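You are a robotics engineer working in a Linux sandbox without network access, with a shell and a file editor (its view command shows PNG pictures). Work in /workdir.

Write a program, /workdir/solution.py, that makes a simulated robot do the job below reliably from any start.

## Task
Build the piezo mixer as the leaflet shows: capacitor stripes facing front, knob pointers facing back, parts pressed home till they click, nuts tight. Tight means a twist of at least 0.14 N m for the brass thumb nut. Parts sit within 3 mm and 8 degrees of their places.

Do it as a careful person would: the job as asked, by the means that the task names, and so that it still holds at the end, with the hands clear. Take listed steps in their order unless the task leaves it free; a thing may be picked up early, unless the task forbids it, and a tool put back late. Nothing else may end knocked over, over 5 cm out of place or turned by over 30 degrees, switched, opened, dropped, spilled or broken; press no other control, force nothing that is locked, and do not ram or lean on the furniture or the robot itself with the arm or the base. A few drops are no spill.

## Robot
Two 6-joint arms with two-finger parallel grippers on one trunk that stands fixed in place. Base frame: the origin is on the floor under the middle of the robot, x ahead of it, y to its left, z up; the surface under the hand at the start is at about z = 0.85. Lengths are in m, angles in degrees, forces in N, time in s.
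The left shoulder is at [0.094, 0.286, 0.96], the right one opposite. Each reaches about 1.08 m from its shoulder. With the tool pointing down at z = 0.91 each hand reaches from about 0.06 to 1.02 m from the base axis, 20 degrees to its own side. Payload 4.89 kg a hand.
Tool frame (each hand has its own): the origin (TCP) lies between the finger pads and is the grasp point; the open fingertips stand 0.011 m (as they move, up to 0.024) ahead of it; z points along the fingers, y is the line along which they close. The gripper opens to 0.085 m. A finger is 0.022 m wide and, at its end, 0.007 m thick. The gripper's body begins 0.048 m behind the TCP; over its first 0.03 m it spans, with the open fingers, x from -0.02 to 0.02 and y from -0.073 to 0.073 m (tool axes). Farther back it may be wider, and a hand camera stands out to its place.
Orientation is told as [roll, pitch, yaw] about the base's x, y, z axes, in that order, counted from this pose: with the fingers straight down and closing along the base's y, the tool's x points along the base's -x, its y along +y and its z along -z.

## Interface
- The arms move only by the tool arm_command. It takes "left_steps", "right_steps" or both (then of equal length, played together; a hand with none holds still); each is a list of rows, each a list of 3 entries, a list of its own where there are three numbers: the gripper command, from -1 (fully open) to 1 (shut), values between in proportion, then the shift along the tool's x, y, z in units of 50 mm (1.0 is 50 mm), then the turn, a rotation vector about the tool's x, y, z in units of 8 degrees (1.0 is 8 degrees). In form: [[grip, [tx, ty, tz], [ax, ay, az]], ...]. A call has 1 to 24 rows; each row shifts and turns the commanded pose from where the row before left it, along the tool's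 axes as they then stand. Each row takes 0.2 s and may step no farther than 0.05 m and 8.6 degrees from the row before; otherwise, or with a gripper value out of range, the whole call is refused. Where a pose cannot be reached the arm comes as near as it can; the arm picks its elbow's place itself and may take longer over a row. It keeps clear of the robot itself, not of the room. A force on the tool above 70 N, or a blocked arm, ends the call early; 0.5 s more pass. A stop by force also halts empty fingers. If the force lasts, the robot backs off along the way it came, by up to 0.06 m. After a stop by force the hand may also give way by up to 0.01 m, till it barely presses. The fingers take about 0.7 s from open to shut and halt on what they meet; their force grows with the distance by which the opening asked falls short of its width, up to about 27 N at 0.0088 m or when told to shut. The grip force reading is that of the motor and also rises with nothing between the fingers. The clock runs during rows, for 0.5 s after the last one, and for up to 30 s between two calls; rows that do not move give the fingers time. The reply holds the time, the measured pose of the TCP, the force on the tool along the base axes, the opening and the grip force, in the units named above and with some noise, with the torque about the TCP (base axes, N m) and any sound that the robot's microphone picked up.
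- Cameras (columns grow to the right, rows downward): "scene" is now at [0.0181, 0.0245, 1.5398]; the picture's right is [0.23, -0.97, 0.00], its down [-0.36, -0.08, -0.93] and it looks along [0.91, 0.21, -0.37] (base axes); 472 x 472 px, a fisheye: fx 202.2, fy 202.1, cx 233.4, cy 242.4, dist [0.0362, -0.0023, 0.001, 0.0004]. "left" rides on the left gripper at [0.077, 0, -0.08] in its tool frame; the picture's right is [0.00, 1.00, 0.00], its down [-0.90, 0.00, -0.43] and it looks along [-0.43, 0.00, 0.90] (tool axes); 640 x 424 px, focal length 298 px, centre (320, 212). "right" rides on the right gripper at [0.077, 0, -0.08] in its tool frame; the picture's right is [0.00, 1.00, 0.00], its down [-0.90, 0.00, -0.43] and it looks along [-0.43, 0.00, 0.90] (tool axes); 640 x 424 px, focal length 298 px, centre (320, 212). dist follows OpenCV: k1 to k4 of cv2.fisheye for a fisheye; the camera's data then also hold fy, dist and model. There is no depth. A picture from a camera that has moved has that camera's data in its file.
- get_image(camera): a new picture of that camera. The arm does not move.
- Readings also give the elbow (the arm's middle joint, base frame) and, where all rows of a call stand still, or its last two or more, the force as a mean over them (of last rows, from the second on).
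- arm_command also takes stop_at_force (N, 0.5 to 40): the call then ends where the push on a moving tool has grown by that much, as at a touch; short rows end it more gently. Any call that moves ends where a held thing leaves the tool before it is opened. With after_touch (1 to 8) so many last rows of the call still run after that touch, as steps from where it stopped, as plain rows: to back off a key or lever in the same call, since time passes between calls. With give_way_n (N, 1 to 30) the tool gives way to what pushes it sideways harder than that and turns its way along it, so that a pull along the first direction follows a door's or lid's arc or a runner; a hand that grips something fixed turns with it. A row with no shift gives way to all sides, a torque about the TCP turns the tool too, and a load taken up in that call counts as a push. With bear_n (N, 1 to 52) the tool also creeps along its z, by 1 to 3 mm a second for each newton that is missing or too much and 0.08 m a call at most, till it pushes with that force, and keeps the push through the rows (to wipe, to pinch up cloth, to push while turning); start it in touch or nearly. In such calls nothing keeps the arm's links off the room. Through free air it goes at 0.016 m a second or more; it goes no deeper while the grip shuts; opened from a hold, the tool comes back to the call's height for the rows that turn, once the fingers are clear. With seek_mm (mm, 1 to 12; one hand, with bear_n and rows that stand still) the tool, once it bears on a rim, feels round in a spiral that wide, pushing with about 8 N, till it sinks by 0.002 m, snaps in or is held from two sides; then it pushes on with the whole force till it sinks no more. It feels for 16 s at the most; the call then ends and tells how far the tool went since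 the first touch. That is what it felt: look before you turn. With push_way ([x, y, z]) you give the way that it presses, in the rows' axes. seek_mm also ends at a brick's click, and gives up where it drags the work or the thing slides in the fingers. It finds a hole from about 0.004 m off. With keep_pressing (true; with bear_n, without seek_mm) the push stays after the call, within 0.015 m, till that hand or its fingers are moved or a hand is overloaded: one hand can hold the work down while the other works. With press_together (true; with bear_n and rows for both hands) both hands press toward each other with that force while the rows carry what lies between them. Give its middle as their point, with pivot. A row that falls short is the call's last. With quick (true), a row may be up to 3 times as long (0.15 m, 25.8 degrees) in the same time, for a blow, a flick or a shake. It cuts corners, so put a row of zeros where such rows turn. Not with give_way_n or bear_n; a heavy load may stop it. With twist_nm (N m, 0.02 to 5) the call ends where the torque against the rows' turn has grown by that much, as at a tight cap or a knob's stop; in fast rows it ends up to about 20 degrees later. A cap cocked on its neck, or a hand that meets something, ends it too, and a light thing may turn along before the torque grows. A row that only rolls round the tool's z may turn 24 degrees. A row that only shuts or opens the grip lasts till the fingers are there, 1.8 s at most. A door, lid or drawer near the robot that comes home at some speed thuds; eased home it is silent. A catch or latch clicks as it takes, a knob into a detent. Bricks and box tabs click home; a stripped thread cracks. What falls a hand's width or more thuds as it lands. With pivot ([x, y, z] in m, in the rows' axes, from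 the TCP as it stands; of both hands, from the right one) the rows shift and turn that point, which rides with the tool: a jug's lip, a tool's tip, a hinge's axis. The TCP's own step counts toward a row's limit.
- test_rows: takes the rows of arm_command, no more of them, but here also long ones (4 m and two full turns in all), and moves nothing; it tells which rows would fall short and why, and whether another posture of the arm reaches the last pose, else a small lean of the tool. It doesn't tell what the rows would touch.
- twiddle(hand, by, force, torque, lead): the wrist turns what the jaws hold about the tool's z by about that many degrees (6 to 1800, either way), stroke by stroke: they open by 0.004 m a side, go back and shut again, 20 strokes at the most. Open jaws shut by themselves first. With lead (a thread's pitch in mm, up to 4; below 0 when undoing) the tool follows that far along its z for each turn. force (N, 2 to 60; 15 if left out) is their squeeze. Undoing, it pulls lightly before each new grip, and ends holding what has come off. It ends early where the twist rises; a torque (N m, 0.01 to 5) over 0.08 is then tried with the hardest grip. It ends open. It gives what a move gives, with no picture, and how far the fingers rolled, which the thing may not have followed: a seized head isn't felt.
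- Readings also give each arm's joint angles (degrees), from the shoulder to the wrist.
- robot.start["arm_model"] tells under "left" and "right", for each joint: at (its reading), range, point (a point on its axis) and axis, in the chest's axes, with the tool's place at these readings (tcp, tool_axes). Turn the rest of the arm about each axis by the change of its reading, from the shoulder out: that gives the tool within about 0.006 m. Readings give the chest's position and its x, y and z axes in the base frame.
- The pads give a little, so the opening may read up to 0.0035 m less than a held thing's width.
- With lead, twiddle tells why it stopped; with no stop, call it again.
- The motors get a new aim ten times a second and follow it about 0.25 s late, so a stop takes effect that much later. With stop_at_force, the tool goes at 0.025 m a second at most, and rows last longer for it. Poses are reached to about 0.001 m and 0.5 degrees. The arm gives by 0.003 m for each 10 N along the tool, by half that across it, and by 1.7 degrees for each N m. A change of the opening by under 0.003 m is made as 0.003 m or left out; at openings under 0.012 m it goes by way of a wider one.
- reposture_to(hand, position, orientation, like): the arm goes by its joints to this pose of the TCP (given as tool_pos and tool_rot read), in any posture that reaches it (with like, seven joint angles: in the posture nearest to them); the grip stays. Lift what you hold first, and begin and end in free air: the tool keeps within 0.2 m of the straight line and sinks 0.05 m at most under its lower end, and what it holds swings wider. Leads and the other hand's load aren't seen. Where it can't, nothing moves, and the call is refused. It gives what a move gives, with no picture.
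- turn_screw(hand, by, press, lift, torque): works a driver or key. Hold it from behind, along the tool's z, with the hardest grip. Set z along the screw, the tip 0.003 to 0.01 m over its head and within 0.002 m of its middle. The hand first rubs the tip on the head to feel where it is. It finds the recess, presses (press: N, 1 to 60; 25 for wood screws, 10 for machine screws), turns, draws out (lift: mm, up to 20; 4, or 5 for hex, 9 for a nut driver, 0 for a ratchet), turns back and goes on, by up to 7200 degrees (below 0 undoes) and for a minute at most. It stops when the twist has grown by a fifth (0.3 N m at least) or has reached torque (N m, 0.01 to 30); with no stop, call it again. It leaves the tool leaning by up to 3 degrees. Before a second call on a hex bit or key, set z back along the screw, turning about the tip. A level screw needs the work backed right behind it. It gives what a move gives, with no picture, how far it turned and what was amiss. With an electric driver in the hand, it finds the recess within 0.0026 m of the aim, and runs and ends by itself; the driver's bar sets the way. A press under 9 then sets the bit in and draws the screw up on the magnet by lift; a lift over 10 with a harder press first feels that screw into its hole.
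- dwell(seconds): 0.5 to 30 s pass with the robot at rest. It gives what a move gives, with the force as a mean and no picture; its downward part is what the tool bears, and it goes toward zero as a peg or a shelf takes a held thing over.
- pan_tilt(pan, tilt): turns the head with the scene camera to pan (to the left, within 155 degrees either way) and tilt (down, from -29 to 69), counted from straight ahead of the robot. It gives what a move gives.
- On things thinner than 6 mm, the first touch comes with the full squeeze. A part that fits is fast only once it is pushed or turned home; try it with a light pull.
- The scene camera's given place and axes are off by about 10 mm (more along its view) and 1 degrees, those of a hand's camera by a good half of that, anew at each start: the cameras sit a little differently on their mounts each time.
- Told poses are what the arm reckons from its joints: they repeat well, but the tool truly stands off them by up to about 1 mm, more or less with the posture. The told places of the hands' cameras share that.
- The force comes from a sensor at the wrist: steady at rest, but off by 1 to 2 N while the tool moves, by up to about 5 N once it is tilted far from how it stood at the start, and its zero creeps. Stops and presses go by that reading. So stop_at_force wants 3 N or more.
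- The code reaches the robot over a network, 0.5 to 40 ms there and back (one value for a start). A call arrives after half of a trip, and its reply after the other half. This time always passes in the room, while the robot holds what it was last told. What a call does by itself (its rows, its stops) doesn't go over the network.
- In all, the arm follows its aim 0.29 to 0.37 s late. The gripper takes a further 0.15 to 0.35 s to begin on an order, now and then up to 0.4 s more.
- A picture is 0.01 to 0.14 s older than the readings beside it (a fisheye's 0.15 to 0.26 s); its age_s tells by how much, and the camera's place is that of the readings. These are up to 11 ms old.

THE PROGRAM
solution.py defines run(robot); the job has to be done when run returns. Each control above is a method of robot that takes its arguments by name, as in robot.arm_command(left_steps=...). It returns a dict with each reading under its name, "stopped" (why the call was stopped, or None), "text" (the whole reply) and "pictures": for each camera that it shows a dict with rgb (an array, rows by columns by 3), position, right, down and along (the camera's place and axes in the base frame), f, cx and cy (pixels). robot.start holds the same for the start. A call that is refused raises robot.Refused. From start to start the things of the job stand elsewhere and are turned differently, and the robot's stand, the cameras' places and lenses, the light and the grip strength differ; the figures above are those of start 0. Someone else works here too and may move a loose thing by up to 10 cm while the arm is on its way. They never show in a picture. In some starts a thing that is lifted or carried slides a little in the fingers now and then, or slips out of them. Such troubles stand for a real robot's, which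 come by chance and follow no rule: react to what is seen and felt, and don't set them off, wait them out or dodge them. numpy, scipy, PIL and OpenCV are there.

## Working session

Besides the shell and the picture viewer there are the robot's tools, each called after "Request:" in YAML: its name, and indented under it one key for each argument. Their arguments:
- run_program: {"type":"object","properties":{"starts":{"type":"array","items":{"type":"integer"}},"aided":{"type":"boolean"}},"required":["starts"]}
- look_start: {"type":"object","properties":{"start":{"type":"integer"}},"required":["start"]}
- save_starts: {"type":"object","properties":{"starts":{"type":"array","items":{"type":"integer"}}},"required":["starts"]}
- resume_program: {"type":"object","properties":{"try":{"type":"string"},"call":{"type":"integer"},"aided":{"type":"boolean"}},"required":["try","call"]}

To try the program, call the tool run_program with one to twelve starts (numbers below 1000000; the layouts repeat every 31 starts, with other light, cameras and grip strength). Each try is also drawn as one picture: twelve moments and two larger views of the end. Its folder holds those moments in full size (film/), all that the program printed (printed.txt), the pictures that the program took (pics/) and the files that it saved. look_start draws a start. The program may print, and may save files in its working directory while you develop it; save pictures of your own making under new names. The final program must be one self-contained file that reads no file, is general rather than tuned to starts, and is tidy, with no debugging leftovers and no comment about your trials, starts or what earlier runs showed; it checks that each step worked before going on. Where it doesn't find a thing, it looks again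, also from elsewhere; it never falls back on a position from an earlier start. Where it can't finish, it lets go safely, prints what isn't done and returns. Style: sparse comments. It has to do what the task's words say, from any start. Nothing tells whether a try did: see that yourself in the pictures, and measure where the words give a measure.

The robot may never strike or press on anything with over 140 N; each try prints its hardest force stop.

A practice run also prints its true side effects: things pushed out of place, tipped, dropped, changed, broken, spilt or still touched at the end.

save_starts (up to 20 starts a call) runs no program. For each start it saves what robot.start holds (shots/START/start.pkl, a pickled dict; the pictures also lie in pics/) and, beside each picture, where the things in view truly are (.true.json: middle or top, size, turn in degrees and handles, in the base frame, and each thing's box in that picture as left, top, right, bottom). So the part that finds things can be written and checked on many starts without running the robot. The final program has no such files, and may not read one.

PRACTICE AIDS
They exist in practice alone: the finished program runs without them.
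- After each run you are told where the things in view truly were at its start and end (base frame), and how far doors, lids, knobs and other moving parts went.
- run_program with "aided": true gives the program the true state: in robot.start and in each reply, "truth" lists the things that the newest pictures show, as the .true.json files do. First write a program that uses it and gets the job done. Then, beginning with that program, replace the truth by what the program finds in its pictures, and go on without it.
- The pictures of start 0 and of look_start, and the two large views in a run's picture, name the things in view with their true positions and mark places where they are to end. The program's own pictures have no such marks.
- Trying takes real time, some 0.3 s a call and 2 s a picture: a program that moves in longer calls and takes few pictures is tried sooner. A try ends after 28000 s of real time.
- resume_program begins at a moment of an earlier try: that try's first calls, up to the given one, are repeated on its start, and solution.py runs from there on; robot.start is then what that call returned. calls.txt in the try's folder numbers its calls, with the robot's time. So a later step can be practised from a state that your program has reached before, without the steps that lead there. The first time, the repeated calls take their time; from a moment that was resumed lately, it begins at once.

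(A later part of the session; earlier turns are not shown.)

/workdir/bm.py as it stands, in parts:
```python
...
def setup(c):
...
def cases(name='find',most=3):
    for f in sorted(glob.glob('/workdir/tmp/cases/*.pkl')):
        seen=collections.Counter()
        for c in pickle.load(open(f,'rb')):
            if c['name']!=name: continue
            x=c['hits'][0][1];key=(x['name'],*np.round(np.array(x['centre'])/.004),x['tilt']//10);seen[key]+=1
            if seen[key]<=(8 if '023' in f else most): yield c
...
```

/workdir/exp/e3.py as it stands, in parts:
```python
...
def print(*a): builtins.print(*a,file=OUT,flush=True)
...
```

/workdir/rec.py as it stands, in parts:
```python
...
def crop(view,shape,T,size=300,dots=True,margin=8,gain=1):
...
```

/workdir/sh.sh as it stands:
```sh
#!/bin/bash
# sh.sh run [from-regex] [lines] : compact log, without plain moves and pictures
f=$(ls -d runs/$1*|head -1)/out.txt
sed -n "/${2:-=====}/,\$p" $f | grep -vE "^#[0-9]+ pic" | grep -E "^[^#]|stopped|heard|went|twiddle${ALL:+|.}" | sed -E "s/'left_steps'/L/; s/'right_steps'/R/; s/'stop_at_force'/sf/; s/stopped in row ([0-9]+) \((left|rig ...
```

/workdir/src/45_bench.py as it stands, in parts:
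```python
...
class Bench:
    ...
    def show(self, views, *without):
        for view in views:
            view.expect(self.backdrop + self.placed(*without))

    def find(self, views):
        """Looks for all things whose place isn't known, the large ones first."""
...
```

View /workdir/tmp/a.png

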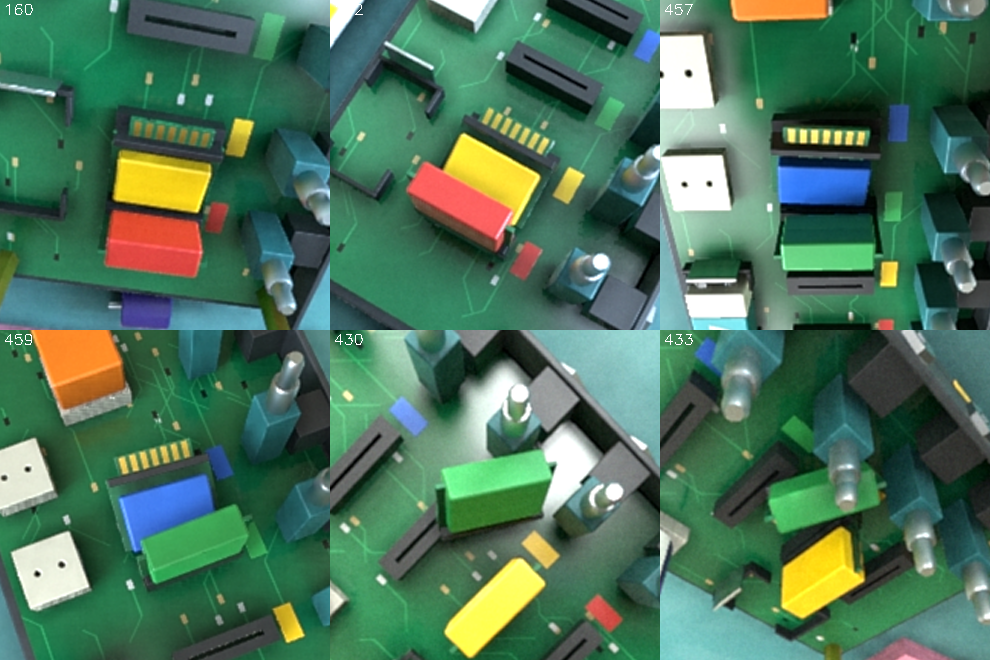

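```bash
cd /workdir && export OMP_NUM_THREADS=1 PYTHONPATH=/workdir:$PYTHONPATH && W=150 bash sh.sh 024_start1/ "===== capacitor" 400 2>/dev/null | head -0; f=runs/024_start1/out.txt; grep -nE "=====|TROUBLE|SABOT|^found|^plan|thud" $f | cut -c1-170 | sed -n 22,70p; echo; grep -nE "=====|TROUBLE|SABOT|^found|^plan|thud" runs/024_start20/out.txt | cut -c1-170 | sed -n 22,50p
```

```text
35:plan battery True [('left', np.float64(1.8), array([  0.,   0.,  31.,  -0.,   0., -10.]))]
54:SABOTAGE 2 3
56:TROUBLE the battery slipped out of the fingers
62:found battery [466.  316.6 883. ] [0.3 4.1 9.1] False 2.22 E[-0.   1.6  2. ] tilt 24/24 yaw 0.2
68:found battery [466.  315.  879.6] [0.2 3.9 9.2] False 2.26 E[ 0.   0.  -1.4] tilt 23/24 yaw 0.3
69:plan battery True [('left', np.float64(7.4), array([ 4.1,  0. , 33. , -2.6,  0. , -9.7]))]
109:===== capacitor cpu 58
110:plan capacitor True [('left', np.float64(0.4), array([  0. ,  -0. ,  27.3,  -0. ,   0. , -10. ]))]
134:SABOTAGE 1 1
136:TROUBLE the capacitor slipped out of the fingers
145:found capacitor [490.4 274.9 890.7] [ 4.8 -3.   8.3] False 0.75 E[-128.6 -343.1   17.7] tilt 34/0 yaw -93.3
151:plan capacitor True [('left', np.float64(0.6), array([  0. ,  -0. ,  27.3,  -0. ,   0. , -10. ]))]
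188:===== capacitor cpu 65
211:found capacitor [664.5 313.2 883.2] [-2.  -6.1  7.7] False 0.5 E[ 484.5 -343.8  872.2] tilt 40/90 yaw 67.1
219:found capacitor [618.1 253.9 876.6] [ 0.  0. 10.] True 0.58 E[ 88.1 -84.1  -8.4] tilt 0/0 yaw 69.0
220:TROUBLE there is no way to take the capacitor
232:found capacitor [522.6 286.9 887. ] [-4.  -4.2  8.2] False 0.6 E[ -7.4 -51.1   2. ] tilt 35/0 yaw 13.3
240:found capacitor [488.5 269.3 885.3] [ 1.9 -3.5  9.2] False 0.41 E[-41.5 -68.7   0.3] tilt 23/0 yaw -154.8
265:found capacitor [533.1 265.5 888.2] [ 4.3 -4.7  7.7] False 0.41 E[  3.1 -72.5   3.2] tilt 39/0 yaw 172.9
293:found capacitor [643.9 266.8 903.9] [ 2.   5.  -8.5] False 0.71 E[113.9 -71.2  18.9] tilt 148/0 yaw -133.4
300:found capacitor [503.  254.5 889.8] [-3.9 -0.1  9.2] False 1.35 E[-27.  -83.5   4.8] tilt 23/0 yaw 39.7
328:TROUBLE the capacitor can't be found
347:found capacitor [521.3 293.  887.6] [ 5.2 -6.   6.1] False 0.58 E[ -8.7 -45.    2.6] tilt 53/0 yaw 167.3
357:found capacitor [494.8 252.5 884.8] [ 2.1 -4.2  8.8] False 0.5 E[-35.2 -85.5  -0.2] tilt 28/0 yaw -177.1
385:found capacitor [664.2 314.5 882.9] [-3.2 -4.6  8.3] False 0.52 E[134.2 -23.5  -2.1] tilt 34/0 yaw -2.2
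395:found capacitor [538.7 261.4 889.9] [ 5.1 -3.2  8. ] False 0.66 E[  8.7 -76.6   4.9] tilt 37/0 yaw 159.2
415:found capacitor [510.8 332.7 889.1] [  0.   0. -10.] True 0.83 E[-19.2  -5.3   4.1] tilt 180/0 yaw -31.5
436:found capacitor [501.9 255.6 893.9] [ 5.4 -3.7  7.5] False 0.45 E[-28.1 -82.4   8.9] tilt 41/0 yaw 165.8
464:TROUBLE the capacitor can't be found
481:found capacitor [450.7 274.1 880.4] [-8.3 -1.9  5.3] False 0.38 E[-79.3 -63.9  -4.6] tilt 58/0 yaw 17.5
503:found capacitor [500.8 257.9 887.2] [ 3.5 -4.4  8.3] False 0.58 E[-29.2 -80.1   2.2] tilt 34/0 yaw -161.5
523:found capacitor [511.  333.  882.2] [ 0. -0. 10.] True 0.81 E[-19.   -5.   -2.8] tilt 0/0 yaw 146.4
524:plan capacitor False [('left', np.float64(1.9), array([ -0. ,  -0.2,  29. ,  -0. ,   0. , -10. ]))]
532:found capacitor [431.3 299.7 884.2] [ 0.6 -5.1  8.6] False 0.4 E[-98.7 -38.3  -0.8] tilt 31/0 yaw 154.0
560:found capacitor [658.9 313.6 889.3] [-2.3 -5.  -8.4] False 0.35 E[128.9 -24.4   4.3] tilt 147/0 yaw -121.1
570:found capacitor [531.9 269.4 893.1] [-4.6 -2.8 -8.4] False 1.33 E[  1.9 -68.6   8.1] tilt 147/0 yaw -29.2
592:found capacitor [505.9 326.3 884. ] [ 1.8 -6.2  7.6] False 0.37 E[-24.1 -11.7  -1. ] tilt 41/0 yaw 178.4
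619:found capacitor [664.4 313.9 882.9] [-4.2 -4.2  8. ] False 0.53 E[134.4 -24.1  -2.1] tilt 37/0 yaw 10.1
629:found capacitor [538.6 260.9 889.6] [ 4.5 -3.7  8.2] False 0.61 E[  8.6 -77.1   4.6] tilt 35/0 yaw 169.2
649:found capacitor [511.5 333.  889.1] [  0.   0. -10.] True 0.96 E[-18.5  -5.    4.1] tilt 180/0 yaw -31.7
668:found capacitor [460.9 278.8 889.1] [-8.1 -4.   4.3] False 0.53 E[-69.1 -59.2   4.1] tilt 64/0 yaw 7.3
696:found capacitor [658.7 312.5 889.1] [-3.3 -5.1 -8. ] False 0.38 E[128.7 -25.5   4.1] tilt 143/0 yaw -117.3
704:found capacitor [529.6 313.8 885.6] [ 0. -0. 10.] True 0.55 E[ -0.4 -24.2   0.6] tilt 0/0 yaw 45.4
705:plan capacitor True [('left', np.float64(2.7), array([ -0. ,   0. ,  27.3,   0. ,   0. , -10. ]))]

37:plan panel True [('left', np.float64(0.3), array([  0. ,   6. ,  25.5,   0. ,   0. , -10. ]))]
66:===== nut cpu 56
67:plan nut True [('right', np.float64(0.8), array([ -0. ,  -0. ,  26.3,   0. ,   0. , -10. ]))]
75:found nut [589.4  -2.8 855. ] [ 0.  0. 10.] True 1.96 E[0.4 0.2 0. ] tilt 0/0 yaw 0.0
76:plan nut True [('left', np.float64(0.8), array([  0. ,  -0. ,  26.3,  -0. ,   0. , -10. ]))]
104:SABOTAGE 1 1
106:TROUBLE the nut slipped out of the fingers
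111:found nut [545.3 159.  926.3] [ 0.  0. 10.] True 1.85 E[ 0.3 -1.   4.3] tilt 0/0 yaw 0.0
112:plan nut True [('right', np.float64(0.8), array([  0. ,   0. ,  26.3,  -0. ,  -0. , -10. ]))]
194:===== red knob cpu 61
195:plan red knob True [('left', np.float64(1.6), array([-3.4,  0. , 28.9,  1.7,  0. , -9.8]))]
215:SABOTAGE 1 1
217:TROUBLE the red knob slipped out of the fingers
224:found red knob [564.2 173.2 920.7] [ 5.5 -8.4 -0. ] True 2.23 E[-0.8  0.2 -0.3] tilt 90/90 yaw 88.4
231:found red knob [564.2 172.8 920.6] [ 1.  -9.9  0. ] True 1.99 E[-0.8 -0.2 -0.4] tilt 90/90 yaw -86.2
232:plan red knob False [('left', np.float64(6.9), array([ -4.2, -18.2,  20.8,   1.1,   8.8,  -4.6]))]
250:found red knob [434.   99.7 857.8] [  0.  -0. -10.] True 1.84 E[ 0.   0.7 -0.2] tilt 180/180 yaw -17.5
257:found red knob [434.2 100.5 857.8] [  0.  -0. -10.] True 1.74 E[ 0.2  1.5 -0.2] tilt 180/180 yaw 24.1
258:plan red knob False [('left', np.float64(7.3), array([ 0. , 19.1, -6.7, -0. , -9.1,  4.2]))]
265:plan red knob False [('right', np.float64(7.2), array([ 0. , 19.1, -6.7, -0. , -9.1,  4.2]))]
271:plan red knob False [('right', np.float64(7.1), array([16.5,  9.5, -6.7, -7.8, -4.5,  4.2]))]
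275:plan red knob False [('right', np.float64(7.2), array([16.5,  9.5, -6.7, -7.8, -4.5,  4.2]))]
279:plan red knob False [('right', np.float64(7.1), array([16.5,  9.5, -6.7, -7.8, -4.5,  4.2]))]
305:found red knob [442.6  31.3 859.8] [9.7 2.4 0. ] True 1.88 E[ 0.6  1.3 -0.2] tilt 90/90 yaw -87.2
314:found red knob [442.6  29.8 860.1] [-9.4  3.5  0. ] True 1.8 E[ 0.6 -0.2  0.1] tilt 90/90 yaw -88.3
315:plan red knob False [('right', np.float64(7.1), array([-17.7,   6.4,  23.6,   8.1,  -3. ,  -5. ]))]
341:found red knob [440.8  29.4 857.8] [  0.   0. -10.] True 1.75 E[ 0.8  0.4 -0.2] tilt 180/180 yaw -74.3
349:found red knob [440.2  29.  857.8] [ -0.  -0. -10.] True 1.78 E[ 0.2 -0.  -0.2] tilt 180/180 yaw -42.6
350:plan red knob False [('right', np.float64(7.2), array([16.5,  9.5, -6.7, -7.8, -4.5,  4.2]))]
```

```bash
cd /workdir && export OMP_NUM_THREADS=1 PYTHONPATH=/workdir:$PYTHONPATH && for s in 3 5 8 10 12 16 24; do echo "--- $s"; grep -E "=====|TROUBLE|SABOT|^found|^plan" runs/024_start$s/out.txt | sed -n '/=====/,$p' | sed -E 's/^plan (.*) (True|False) .*/plan \2/; s/^found ([a-z ]*) \[.*(True|False) ([0-9.]*) E/f \2 E/; s/TROUBLE the [a-z ]* slipped.*/slip/; s/ cpu.*//; s/ yaw.*//; s/SABOTAGE.*/S/; s/ +/ /g' | tr '\n' ';' | cut -c1-1500; echo; done
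```

```text
--- 3
===== battery;plan True;S;slip;f False E[ 0.3 -1.6 5.1] tilt 13/9;f False E[ 0.3 -0.6 0.2] tilt 9/9;plan True;===== capacitor;f True E[ 0.5 -0.6 -0.2] tilt 90/90;plan True;S;slip;f True E[-2.1 8.2 -6. ] tilt 90/112;f False E[-0.5 -0. 1.5] tilt 115/112;plan True;===== capacitor;plan True;slip;f True E[ 0.4 0.1 -0. ] tilt 180/180;f True E[-0.1 -0.1 -0. ] tilt 180/180;plan False;f True E[-0.2 0.3 -0.3] tilt 90/90;f True E[ 0.6 -0.1 -0.2] tilt 90/90;plan True;S;slip;f True E[-0.1 1. -2.2] tilt 90/89;f False E[-0.3 0.4 2.6] tilt 104/89;plan True;plan True;===== module;plan False;f True E[-0.7 -0.9 -0.5] tilt 0/0;plan True;S;slip;f False E[ 0.3 -0.1 0.2] tilt 129/132;f False E[-5.3 0.4 -3.5] tilt 50/132;plan False;f True E[ 1.8 0.6 -2.5] tilt 180/178;f True E[ 1.4 0.8 -2.5] tilt 180/178;plan False;f True E[ 0.2 1.1 -0.1] tilt 90/90;f True E[-0.7 -0.6 -0.1] tilt 90/90;plan False;f True E[ 0.9 1.3 -0.5] tilt 0/0;plan True;

--- 5
===== red card;plan False;f True E[-0. 0.1 -0.2] tilt 90/90;plan True;===== yellow card;plan False;f True E[-0.3 0.1 -0.2] tilt 90/90;plan True;===== green card;plan True;S;slip;f True E[-0.9 -1.3 1.9] tilt 90/107;TROUBLE there is no way to take the green card;f False E[ 0.2 -0.4 0.8] tilt 107/107;plan False;slip;f True E[-0.7 0.5 1.9] tilt 90/107;plan False;f True E[0.2 0.6 1.9] tilt 90/107;plan False;slip;f True E[-1.7 -0.7 1.9] tilt 90/107;plan False;f True E[-1. 0.1 -0.2] tilt 90/90;plan True;f True E[ 0.5 0.4 -0.2] tilt 90/90;plan True;===== blue card;plan True;S;slip;f False E[-1.2 -0.6 2.2] tilt 62/59;f False E[-0. -0.2 1.4] tilt 60/59;plan False;f True E[-0. 1.6 -0.2] tilt 90/90;plan True;

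--- 8
===== capacitor;plan True;S;slip;f True E[-2.2 -2.2 -0.1] tilt 90/90;f False E[-0.3 -7.5 5.8] tilt 117/90;plan True;plan False;f True E[-2.2 0.9 -0.5] tilt 90/90;f True E[ 0.3 0.8 -0.5] tilt 90/90;plan True;===== capacitor;plan True;S;slip;f False E[-2.9 0.9 -0.1] tilt 115/112;f False E[-0.5 -1.1 0.7] tilt 116/112;plan True;===== module;f True E[-1.1 0.8 -0.5] tilt 0/0;plan False;f True E[ 0.2 0.6 -0.5] tilt 0/0;plan True;S;slip;f False E[-2.9 -1.4 1.5] tilt 8/3;f False E[-1.3 0.6 6.1] tilt 174/3;plan False;f True E[ 0.9 0.1 -0.1] tilt 90/90;f True E[ 0.5 -0.1 -0.2] tilt 90/90;plan False;f True E[ 0. 0.3 -0.5] tilt 0/0;plan True;f True E[-1. 0.7 -0.5] tilt 0/0;plan True;===== red card;plan False;f True E[-1.2 0.5 -0.2] tilt 90/90;plan True;S;slip;f False E[-3.7 -0.3 6.8] tilt 65/66;f False E[-0.2 1.4 0.4] tilt 66/66;plan False;f True E[ 0.7 2. -0.2] tilt 90/90;plan False;f True E[-0.2 1.7 -0.2] tilt 90/90;plan True;

--- 10
===== panel;plan True;===== nut;plan True;S;slip;f True E[ 1.9 -1.2 1.8] tilt 0/34;plan True;f False E[-0.1 0.2 -0. ] tilt 36/34;plan True;===== nut;plan True;S;slip;f False E[-0.9 0.3 -1.1] tilt 35/31;f False E[-0.7 -0.1 1.2] tilt 33/31;plan True;===== red knob;plan True;S;slip;f True E[-0.7 -0.6 -0.3] tilt 90/90;f True E[-0.2 -0.5 -0.3] tilt 90/90;plan False;plan False;f True E[-0.1 0.5 -0.2] tilt 0/0;plan True;===== yellow knob;plan True;S;slip;f True E[-0.4 0.8 -2. ] tilt 0/90;plan True;f True E[-0.3 0.1 -0.3] tilt 90/90;plan False;f True E[ 0.2 0.7 -0.2] tilt 180/180;f True E[-0.4 -0.6 -0.2] tilt 180/180;plan False;plan False;plan False;plan False;f True E[-0.1 0.7 -0.3] tilt 90/90;f True E[-0. 0.2 0.1] tilt 90/90;plan False;f True E[ 0.3 1.2 -0.2] tilt 0/0;plan True;

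--- 12
===== panel;plan True;===== nut;plan True;===== nut;plan True;S;slip;f False E[-1.2 -0.9 0.7] tilt 30/28;f False E[-0.2 0. 0.9] tilt 32/28;plan True;===== green knob;plan True;S;slip;f True E[-0. -0.2 -1.1] tilt 90/90;f True E[ 0.1 -0.2 -1.3] tilt 90/90;plan False;plan False;f True E[-0.1 -0.4 -0.2] tilt 0/0;plan True;===== black knob;plan True;S;slip;f True E[ 0.1 -0.5 -0.5] tilt 90/90;f True E[-0.5 -0.5 0.1] tilt 90/90;plan False;f True E[-0.6 -0.7 -0.2] tilt 180/180;f True E[-0.7 -0.2 -0.2] tilt 180/180;plan False;plan False;f True E[-0.2 -0.2 0.9] tilt 90/90;f True E[-0.2 0. 0.9] tilt 90/90;plan False;f True E[-0.1 0.4 -0.2] tilt 0/0;plan True;

--- 16
===== battery;plan False;f True E[ 0.6 -0.5 -0.6] tilt 0/0;plan True;S;slip;f False E[ 0.1 -0.8 -3.4] tilt 139/138;f False E[-0. -0.2 -0. ] tilt 138/138;plan False;TROUBLE the fingers didn't close on the battery as expected;TROUBLE the hand was held back;f False E[ 0.1 -0.2 -0. ] tilt 179/180;plan False;f True E[-2.5 -1. -0.6] tilt 180/180;f True E[-0.1 0.4 -0.6] tilt 180/180;plan False;f True E[ 0.4 -1.9 0.3] tilt 90/90;f True E[0.5 0.4 0.3] tilt 90/90;plan False;f True E[-0.1 -1.6 -0.6] tilt 0/0;plan True;slip;f True E[-0.1 0.6 -0.6] tilt 0/0;plan True;slip;f True E[ 0.4 1. -0.6] tilt 0/0;plan True;f True E[-0.5 -1.3 -0.6] tilt 0/0;plan True;===== module;plan False;f True E[-0.2 -0.1 -0.5] tilt 0/0;plan True;S;slip;f True E[ 2. -1.5 -0.9] tilt 180/0;f False E[-0.7 -0.2 -0.3] tilt 1/0;plan True;===== green card;plan False;f True E[ 0.4 -0.6 -0.2] tilt 90/90;plan True;S;slip;f True E[ 0.1 0.9 -1.2] tilt 90/87;plan False;f True E[ 0.3 0.1 -0.2] tilt 90/90;plan True;===== blue card;plan False;slip;f True E[ 0.6 -0.2 -0.2] tilt 90/90;plan True;S;slip;f True E[ 0.3 -0.3 -0.1] tilt 90/114;TROUBLE there is no way to take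 the blue card;f False E[0.2 0.3 0.2] tilt 113/114;TROUBLE there is no way to take the blue card;f False E[ 0.4 0.2 -0.1] tilt 113/114;TROUBLE there is no way to take the blue card;f False E[ 0.3 0.1 -0.2] tilt 113/114;TROUBLE there is no way to take the blue card;f False E[0.7 0.2 0.3] tilt 113/114;TROUBLE there is no way to take the blue card;f False E[0.2 0.1 0.5

--- 24
===== capacitor;plan True;S;slip;f True E[-1.5 -0.5 -0.9] tilt 90/90;f True E[-1.2 -0.1 -1. ] tilt 90/90;plan True;slip;f True E[-1.3 -1.4 -0.8] tilt 90/90;f True E[-1.2 -0.8 -0.7] tilt 90/90;plan False;f True E[ 0.5 -0.5 -0.4] tilt 90/90;f True E[ 0.2 -1. -0.4] tilt 90/90;plan True;===== capacitor;plan True;S;slip;f True E[-1.7 -6.7 -0.4] tilt 180/112;f False E[-0.7 -1.1 -0.3] tilt 113/112;plan True;===== yellow card;plan True;S;slip;f True E[-1.7 -0.3 1.9] tilt 90/107;plan False;slip;f True E[-0.9 -0. 1.9] tilt 90/107;plan False;f True E[-0.2 -0.3 -0.5] tilt 180/180;f True E[ 0.1 -0.3 -0.5] tilt 180/180;plan False;f True E[ 0.2 0.1 -0.2] tilt 90/90;plan True;f True E[-0.5 -1. -0.2] tilt 90/90;plan True;===== green card;plan True;S;slip;f False E[-1.8 -0.2 5.2] tilt 28/34;f False E[-0.6 -0.3 0.3] tilt 35/34;plan False;TROUBLE the fingers didn't close on the green card as expected;f False E[ 0.3 -0.6 -0.2] tilt 25/24;TROUBLE there is no way to take the green card;f False E[ 0.2 -0.4 0.8] tilt 24/24;TROUBLE there is no way to take the green card;f False E[-0.3 -0.5 -0.5] tilt 23/24;TROUBLE there is no way to take the green card;f False E[ 9.2 -8.5 11.9] tilt 97/24;f False E[ 0.3 3.9 -0.5] tilt 85/24;f False E[-0.7 -0.3 -1. ] tilt 23/24;f False E[ 0. -0.3 -0.8] tilt 24/24;TROUBLE there is no way to take the green card;f False E[-0.1 -0.5 -0.5] tilt 23/24;TROUBLE there is no way to take the green card;f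 False E[0.8 1.6 1.4] tilt 33/24;TROUBLE there is no way to take the green ca
```

```bash
cd /workdir && sed -n '315,400p' runs/024_start20/out.txt | grep -v " pic " | sed -E "s/'(left|right)_steps'/\1/; s/'stop_at_force'/sf/; s/; the commanded pose.*//; s/ +/ /g; s/ r[0-9.]+ / /" | cut -c1-190; sed -n '128,146p' runs/024_start1/out.txt | cut -c1-200
```

```text
plan red knob False [('right', np.float64(7.1), array([-17.7, 6.4, 23.6, 8.1, -3. , -5. ]))]
#198 t414.7 {left: 1} p[0.438, 0.0123, 0.9711] F[-1.5, -1.0, -0.6] w85.1 g0.1
#199 t418.4 {left: 15} p[0.3995, 0.3801, 1.3503] F[0.1, -0.7, 0.1] w85.1 g0.2
#200 t421.4 {right: 12} p[0.4414, 0.0144, 0.9701] F[0.1, 0.2, -0.3] w29.4 g0.1
 track red knob [ 0.2 0.9 0. -0. -0. -0.7] f0.65 l1.82 1342 E[0.6 0.7 0.1] tilt 90/90 yaw -89.0
#202 t424.5 {right: 2, sf: 8} p[0.4424, 0.0142, 0.9141] F[0.0, 0.2, 0.1] w29.4 g0.0
 track red knob [-0.1 -0.9 -0. 0. -0. 0.4] f0.64 l1.80 1952 E[ 0.6 -0.2 0.1] tilt 90/90 yaw -88.6
#204 t426.4 {right: 1, sf: 8} p[0.4432, 0.014, 0.8887] F[-0.2, 0.1, 0.0] w29.4 g0.1
#205 t427.8 {right: 4, sf: 6} p[0.4424, 0.0136, 0.8788] F[-0.1, 0.5, 0.1] w29.4 g0.1
#206 t429.3 {right: 1} p[0.4423, 0.0136, 0.8788] F[0.1, 0.3, 0.4] w19.8 g40.9
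 held red knob [-0.3 -0. -0. 0. -0. 0. ] f0.56 l1.69 E[ 0.9 -0. 0.3] tilt 90/90 yaw -87.2
 alt [ 0.4 -0.1 -0.7 -0. 2.7 -0. ] 0.03
#208 t430.9 {right: 4} p[0.4417, 0.0134, 0.9732] F[0.0, 0.1, -1.2] w19.8 g40.7
#209 t434.3 {right: 14} p[0.4284, 0.0448, 0.9689] F[0.9, 2.4, -0.1] w19.8 g41.1
 held red knob [-0. -0.1 0. 0. -0. 0. ] f0.57 l1.57 E[0.6 0.9 0.4] tilt 0/177 yaw -74.9
 alt [ 0.4 -0.1 -0.1 -0. 2.9 -0. ] 0.06
#211 t438.4 {right: 3, sf: 6} p[0.4282, 0.0434, 0.8869] F[0.9, 2.1, 0.5] w19.8 g40.8
#212 t440.6 {right: 13, sf: 4} p[0.4282, 0.0437, 0.8756] F[0.4, 2.2, 1.1] w19.8 g40.8 stopped in row 8 (right hand): the force on the tool changed by as much as was asked
#213 t441.9 {right: 1} p[0.4282, 0.0437, 0.8756] F[0.8, 2.4, 0.4] w29.4 g0.1
#214 t443.5 {right: 5} p[0.4282, 0.0437, 0.8756] F[0.7, 2.3, 0.4] w29.4 g0.1
#215 t445.0 {right: 4} p[0.428, 0.0434, 0.9668] F[0.9, 2.2, -0.4] w29.4 g0.0
found red knob [440.8 29.4 857.8] [ 0. 0. -10.] True 1.75 E[ 0.8 0.4 -0.2] tilt 180/180 yaw -74.3
#217 t449.9 {right: 20} p[0.3476, -0.3787, 1.0813] F[0.6, 0.6, -0.1] w29.4 g0.1
#218 t453.6 {left: 15} p[0.4714, 0.0026, 0.9408] F[0.2, 0.3, 0.4] w85.1 g0.1
#220 t454.6 {left: 1} p[0.4718, 0.0024, 0.9702] F[-0.1, -0.7, -0.2] w85.1 g0.1
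#221 t458.3 {left: 15} p[0.4023, 0.381, 1.3502] F[0.0, -1.1, -0.8] w85.1 g0.0
#222 t462.1 {right: 15} p[0.4421, 0.0229, 0.9504] F[0.0, -0.4, -0.3] w85.1 g0.1
found red knob [440.2 29. 857.8] [ -0. -0. -10.] True 1.78 E[ 0.2 -0. -0.2] tilt 180/180 yaw -42.6
plan red knob False [('right', np.float64(7.2), array([16.5, 9.5, -6.7, -7.8, -4.5, 4.2]))]
#224 t464.8 {right: 1} p[0.4424, 0.0227, 0.9719] F[-0.1, 0.2, -0.7] w85.1 g0.1
#225 t468.3 {right: 14} p[0.432, 0.0465, 0.9654] F[0.1, 1.4, 0.1] w29.1 g0.1
 track red knob [ -0.1 0.4 0. 0. -0. -16.8] f0.87 l1.73 963 E[ 0.1 0.4 -0.2] tilt 180/180 yaw 25.0
plan red knob False [('right', np.float64(7.1), array([16.5, 9.5, -6.7, -7.8, -4.5, 4.2]))]
#227 t471.2 {right: 3} p[0.4373, 0.0476, 0.9644] F[-0.6, 0.8, 1.1] w29.1 g0.0
 track red knob [ 0.1 -0. 0. 0. 0. 14.9] f0.86 l1.72 972 E[ 0.2 0.4 -0.2] tilt 180/180 yaw -7.5
plan red knob False [('right', np.float64(7.1), array([16.5, 9.5, -6.7, -7.8, -4.5, 4.2]))]
#229 t473.9 {right: 2} p[0.4322, 0.0468, 0.9657] F[0.5, 1.6, -0.1] w29.1 g0.0
 track red knob [ -0. 0.1 -0. 0. 0. -16.4] f0.86 l1.72 960 E[ 0.3 0.4 -0.2] tilt 180/180 yaw -34.5
plan red knob False [('right', np.float64(7.1), array([16.5, 9.5, -6.7, -7.8, -4.5, 4.2]))]
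#231 t476.6 {right: 2} p[0.4368, 0.0485, 0.9658] F[-0.7, 0.8, 1.1] w29.1 g0.2
 track red knob [-0.1 -0.2 0. 0. -0. 17.4] f0.87 l1.73 955 E[ 0.1 0.3 -0.2] tilt 180/180 yaw -26.7
plan red knob False [('right', np.float64(7.1), array([16.5, 9.5, -6.7, -7.8, -4.5, 4.2]))]
#233 t479.4 {right: 3} p[0.4325, 0.0462, 0.965] F[0.5, 1.7, 0.3] w29.1 g0.1
 track red knob [ 0.2 0.4 0. 0. 0. -14.1] f0.82 l1.71 964 E[ 0.4 0.7 -0.2] tilt 180/180 yaw -36.3
plan red knob False [('right', np.float64(7.1), array([16.5, 9.5, -6.7, -7.8, -4.5, 4.2]))]
#235 t482.2 {right: 2} p[0.4367, 0.0485, 0.9652] F[-0.4, 0.6, 0.6] w29.1 g0.1
 track red knob [-0.1 -0.2 0. 0. 0. -5.8] f0.87 l1.71 961 E[ 0.3 0.4 -0.2] tilt 180/180 yaw -32.6
#237 t485.4 {right: 2, sf: 8} p[0.4382, 0.048, 0.9067] F[-0.4, 0.9, 1.5] w29.1 g0.0
 track red knob [ 0. -0.2 0. 0. -0. 17.8] f0.83 l1.76 1656 E[ 0.3 0.2 -0.2] tilt 180/180 yaw -34.5
plan red knob False [('right', np.float64(7.1), array([16.5, 9.5, -6.7, -7.8, -4.5, 4.2]))]
#239 t488.0 {right: 2} p[0.4385, 0.0476, 0.9656] F[-0.9, 0.9, 0.1] w29.1 g0.0
#240 t489.2 {right: 3} p[0.4331, 0.047, 0.9653] F[0.5, 1.8, 0.5] w29.1 g0.0
 track red knob [ 0. 0.4 0. -0. 0. -15.8] f0.86 l1.72 966 E[ 0.4 0.6 -0.2] tilt 180/180 yaw -35.3
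plan red knob False [('right', np.float64(7.1), array([16.5, 9.5, -6.7, -7.8, -4.5, 4.2]))]
#242 t492.1 {right: 2} p[0.437, 0.0485, 0.9652] F[-0.7, 0.9, 0.8] w29.1 g0.1
 track red knob [-0.2 -0.1 -0. 0. -0. 14.9] f0.84 l1.72 960 E[ 0.1 0.5 -0.2] tilt 180/180 yaw -28.9
plan red knob False [('right', np.float64(7.1), array([16.5, 9.5, -6.7, -7.8, -4.5, 4.2]))]
#244 t494.9 {right: 2} p[0.433, 0.0464, 0.9656] F[0.7, 2.0, -0.4] w29.1 g0.1
 track red knob [ 0.6 -0.4 -0. 0. -0. 2.8] f0.87 l1.75 960 E[ 0.6 0.2 -0.2] tilt 180/180 yaw -36.0
#246 t498.1 {right: 2, sf: 8} p[0.4333, 0.0466, 0.9071] F[0.2, 1.5, 0.9] w29.1 g0.0
 track red knob [-0.3 0.3 0. 0. 0. -0.7] f0.82 l1.75 1650 E[ 0.4 0.5 -0.2] tilt 180/180 yaw -35.2
#248 t499.9 {right: 1, sf: 8} p[0.4325, 0.0466, 0.882] F[0.2, 2.1, 0.8] w29.1 g0.1
#249 t501.4 {right: 4, sf: 6} p[0.4324, 0.0466, 0.8726] F[0.7, 2.0, 0.4] w29.1 g0.0
#250 t502.8 {right: 1} p[0.4324, 0.0467, 0.8726] F[0.5, 1.8, 0.5] w19.2 g40.9
 held red knob [ 0.3 0. 0.1 -0. -0. 0. ] f0.69 l1.59 E[0.4 0.3 0.1] tilt 180/179 yaw 63.8
 alt [-0.1 0. 0.7 -0. -1.7 -0. ] 0.08
#252 t504.3 {right: 4} p[0.4321, 0.0464, 0.9675] F[0.5, 1.8, 0.2] w0.0 g29.4 stopped in row 4 (right hand): the held thing left the tool
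  track chassis [-0.7  0.5  0.   0.  -0.  -0. ] f0.69 l1.19 108339 E[0.1 1.7 0. ] tilt 0/0 yaw -0.4
#70 t151.1 r5.0  {'left_steps': 2, 'stop_at_force': 6} p[0.5315, 0.3394, 0.9167] F[-0.2, 0.2, 0.6] w22.1 g34.6
#71 pic left r1.5
  held capacitor [-0.  -0.  -0.  -0.   0.   0.1] f0.80 l0.80 E[-0.   1.3  0.4] tilt 0/0 yaw -1.2
    alt [ 0.2 -0.  -0.3 -0.  -0.2  0.1] 0.00
  track chassis [-0.2  0.2  0.   0.   0.   0. ] f0.59 l1.08 173655 E[-0.1  1.9  0. ] tilt 0/0 yaw -0.3
SABOTAGE 1 1
#72 t156.4 r7.4  {'left_steps': 1} p[0.5294, 0.336, 0.9368] F[0.3, -0.3, -0.1] w0.0 g28.7
TROUBLE the capacitor slipped out of the fingers
#73 t157.9 r2.0  {'left_steps': 1, 'stop_at_force': 10} p[0.5298, 0.335, 0.9567] F[0.0, -0.3, -0.3] w0.0 g28.0
#74 t159.2 r1.6  {'left_steps': 1, 'stop_at_force': 15} p[0.5294, 0.3349, 0.9705] F[-0.1, 0.0, 0.1] w0.0 g28.7
#75 t160.7 r2.6  {'right_steps': 1, 'stop_at_force': 10} p[0.3535, -0.3809, 1.0999] F[-0.1, 0.3, -0.4] w85.1 g0.0
#76 t161.6 r1.3  {'right_steps': 1} p[0.35, -0.3801, 1.0796] F[-0.1, -0.1, -0.2] w85.1 g0.0
#77 t163.0 r2.4  {'left_steps': 3} p[0.5137, 0.3509, 1.0654] F[0.2, -0.1, -0.6] w85.1 g0.0
#78 pic left r1.0
  end f0.36 pins 1.61
  end f0.48 pins 1.61
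found capacitor [490.4 274.9 890.7] [ 4.8 -3.   8.3] False 0.75 E[-128.6 -343.1   17.7] tilt 34/0 yaw -93.3
#79 t166.4 r3.0  {'left_steps': 3} p[0.4427, 0.3155, 0.9624] F[-0.1, 0.0, -0.1] w85.1 g0.0
```

```bash
cd /workdir && export OMP_NUM_THREADS=1 PYTHONPATH=/workdir:$PYTHONPATH && ls tmp/*.py | tr '\n' ' '; cat tmp/mkc*.py 2>/dev/null | head -50; grep -l "tmp/cases" *.py tmp/*.py
```

```text
tmp/boot.py tmp/c1.py tmp/cand.py tmp/capset.py tmp/ch.py tmp/cp.py tmp/d1.py tmp/d2.py tmp/dg.py tmp/e1.py tmp/e2.py tmp/ex.py tmp/ex107.py tmp/f1.py tmp/final_023.py tmp/flip.py tmp/g.py tmp/g1.py tmp/g2.py tmp/g3.py tmp/h.py tmp/k1.py tmp/k10.py tmp/k11.py tmp/k12.py tmp/k13.py tmp/k14.py tmp/k15.py tmp/k16.py tmp/k17.py tmp/k2.py tmp/k3.py tmp/k4.py tmp/k5.py tmp/k6.py tmp/k7.py tmp/k8.py tmp/k9.py tmp/lf.py tmp/n1.py tmp/n10.py tmp/n11.py tmp/n12.py tmp/n13.py tmp/n2.py tmp/n3.py tmp/n4.py tmp/n5.py tmp/n6.py tmp/n7.py tmp/n8.py tmp/n9.py tmp/nw.py tmp/or.py tmp/pf.py tmp/q.py tmp/q2.py tmp/q3.py tmp/r.py tmp/reach.py tmp/rf.py tmp/slide.py tmp/t.py tmp/wrap.py bm.py
tmp/ex.py
tmp/ex107.py
```

```bash
cd /workdir && export OMP_NUM_THREADS=1 PYTHONPATH=/workdir:$PYTHONPATH && cat tmp/ex.py
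```

```text
"extract find/track cases of one run in which a part lies oddly"
from rec import *
run=sys.argv[1];out=[]
USUAL={'card':(90,.856),'nut':(0,.855),'knob':(0,.858),'module':(0,.862),'battery':(0,.859),'capacitor':(0,.873)}
def odd(t):
    k=next((k for k in USUAL if k in t['name']),None)
    if not k or 'tester' in t['name'] or 'cell' in t['name']: return False
    return abs(t['tilt']-USUAL[k][0])>8 or abs(t['centre'][2]-USUAL[k][1])>.003
for n,name,b,args,truth,tn in records(run):
    if name=='track_held' or n<16: continue
    if name=='find': want=[t for t in b.things if t.pose is None and not t.form.large]
    else:
        if tn in('chassis','rack','panel'): continue
        a=args();want=[a[0]]
    hits=[]
    for t in want:
        c=[x for x in truth if all(w in x['name'] for w in t.name.split()) and odd(x)]
        if name=='find': c=[x for x in c if not any(o.pose is not None and o.name==t.name and np.linalg.norm(o.middle-x['centre'])<.012 for o in b.things)]
        else: c=[x for x in c if np.linalg.norm(t.middle-x['centre'])<.03]
        m=b.things[0]
        if m.pose is not None: c=[x for x in c if m.form.shape.depth(apply(inv(m.pose),np.array(x['centre'])))>-.001]
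        if c: hits.append((b.things.index(t),c[0]))
    if not hits: continue
    a=args();V=a[0] if name=='find' else a[1]
    hits=[(i,x) for i,x in hits if any(v.inside(v.project(np.array(x['centre'])),25) and np.linalg.norm(v.camera[:3,3]-x['centre'])<.36 for v in V)]
    if not hits: continue
    m=b.things[0]
    out.append(dict(run=run,n=n,name=name,hits=hits,extra=a[2:] if name=='track' else None,truth=truth,
        things=[(t.name,t.pose,t.level,getattr(t,'last_seen',None)) for t in b.things],
        mixer=[(s.outline,s.low,s.high,s.paint,s.seen,s.at,s.flat) for s in m.form.shape.solids],
        edges=(b.front,b.foot,b.right,b.wall),furniture=[(s.outline,s.low,s.high,s.paint,s.seen,s.at,s.flat) for s in b.furniture[0][0].solids],
        views=[dict(rgb=cv2.imencode('.png',v.rgb.astype('u1'))[1],f=v.f,cx=v.centre[0]+.5,cy=v.centre[1]+.5,tool=v.tool,mount=v.mount,tint=v.tint,n=v.n,
                    hands=[([(s.outline,s.low,s.high,s.paint,s.seen,s.at,s.flat) for s in sh.solids],T) for sh,T in v.hands]) for v in V]))
pickle.dump(out,open(f'tmp/cases/{run}.pkl','wb'));print(run,len(out),end='; ',flush=True)
```

```bash
cd /workdir && export OMP_NUM_THREADS=1 PYTHONPATH=/workdir:$PYTHONPATH && ls runs | grep 024 | xargs -P2 -n1 python tmp/ex.py; cat > tmp/kn.py <<'E'
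from bm import *
ims=[]
for c in cases(most=9):
    for i,x in c['hits']:
        if 'knob' not in x['name'] or abs(x['tilt']-90)>15 or len(c['views'])<2: continue
        b,V=setup(c);b.find(V);t=b.things[i]
        if t.pose is None: continue
        T=t.pose;v=-T[:3,2];print(c['run'],c['n'],x['name'],x['yaw'],round(np.degrees(np.arctan2(v[1],v[0]))),end='; ')
        for v in V: ims.append(crop(v,t.form.shape,T,150,margin=8,dots=False))
show(ims,8)
E
python tmp/kn.py
```

```text
024_start1 4; 024_start10 30; 024_start14 7; 024_start12 24; 024_start16 29; 024_start20 43; 024_start24 46; 024_start3 36; 024_start5 17; 024_start8 25; 024_start10 220 red level knob 167.0 76; 024_start10 291 yellow level knob -41.0 49; 024_start10 346 yellow level knob 119.0 -151; 024_start12 197 green level knob -156.0 -66; 024_start12 261 large black knob -85.0 -175; 024_start12 311 large black knob -60.0 30; 024_start20 140 red level knob -128.0 145; 024_start20 197 red level knob -179.0 93; 024_start20 359 red level knob 151.0 63; 
```

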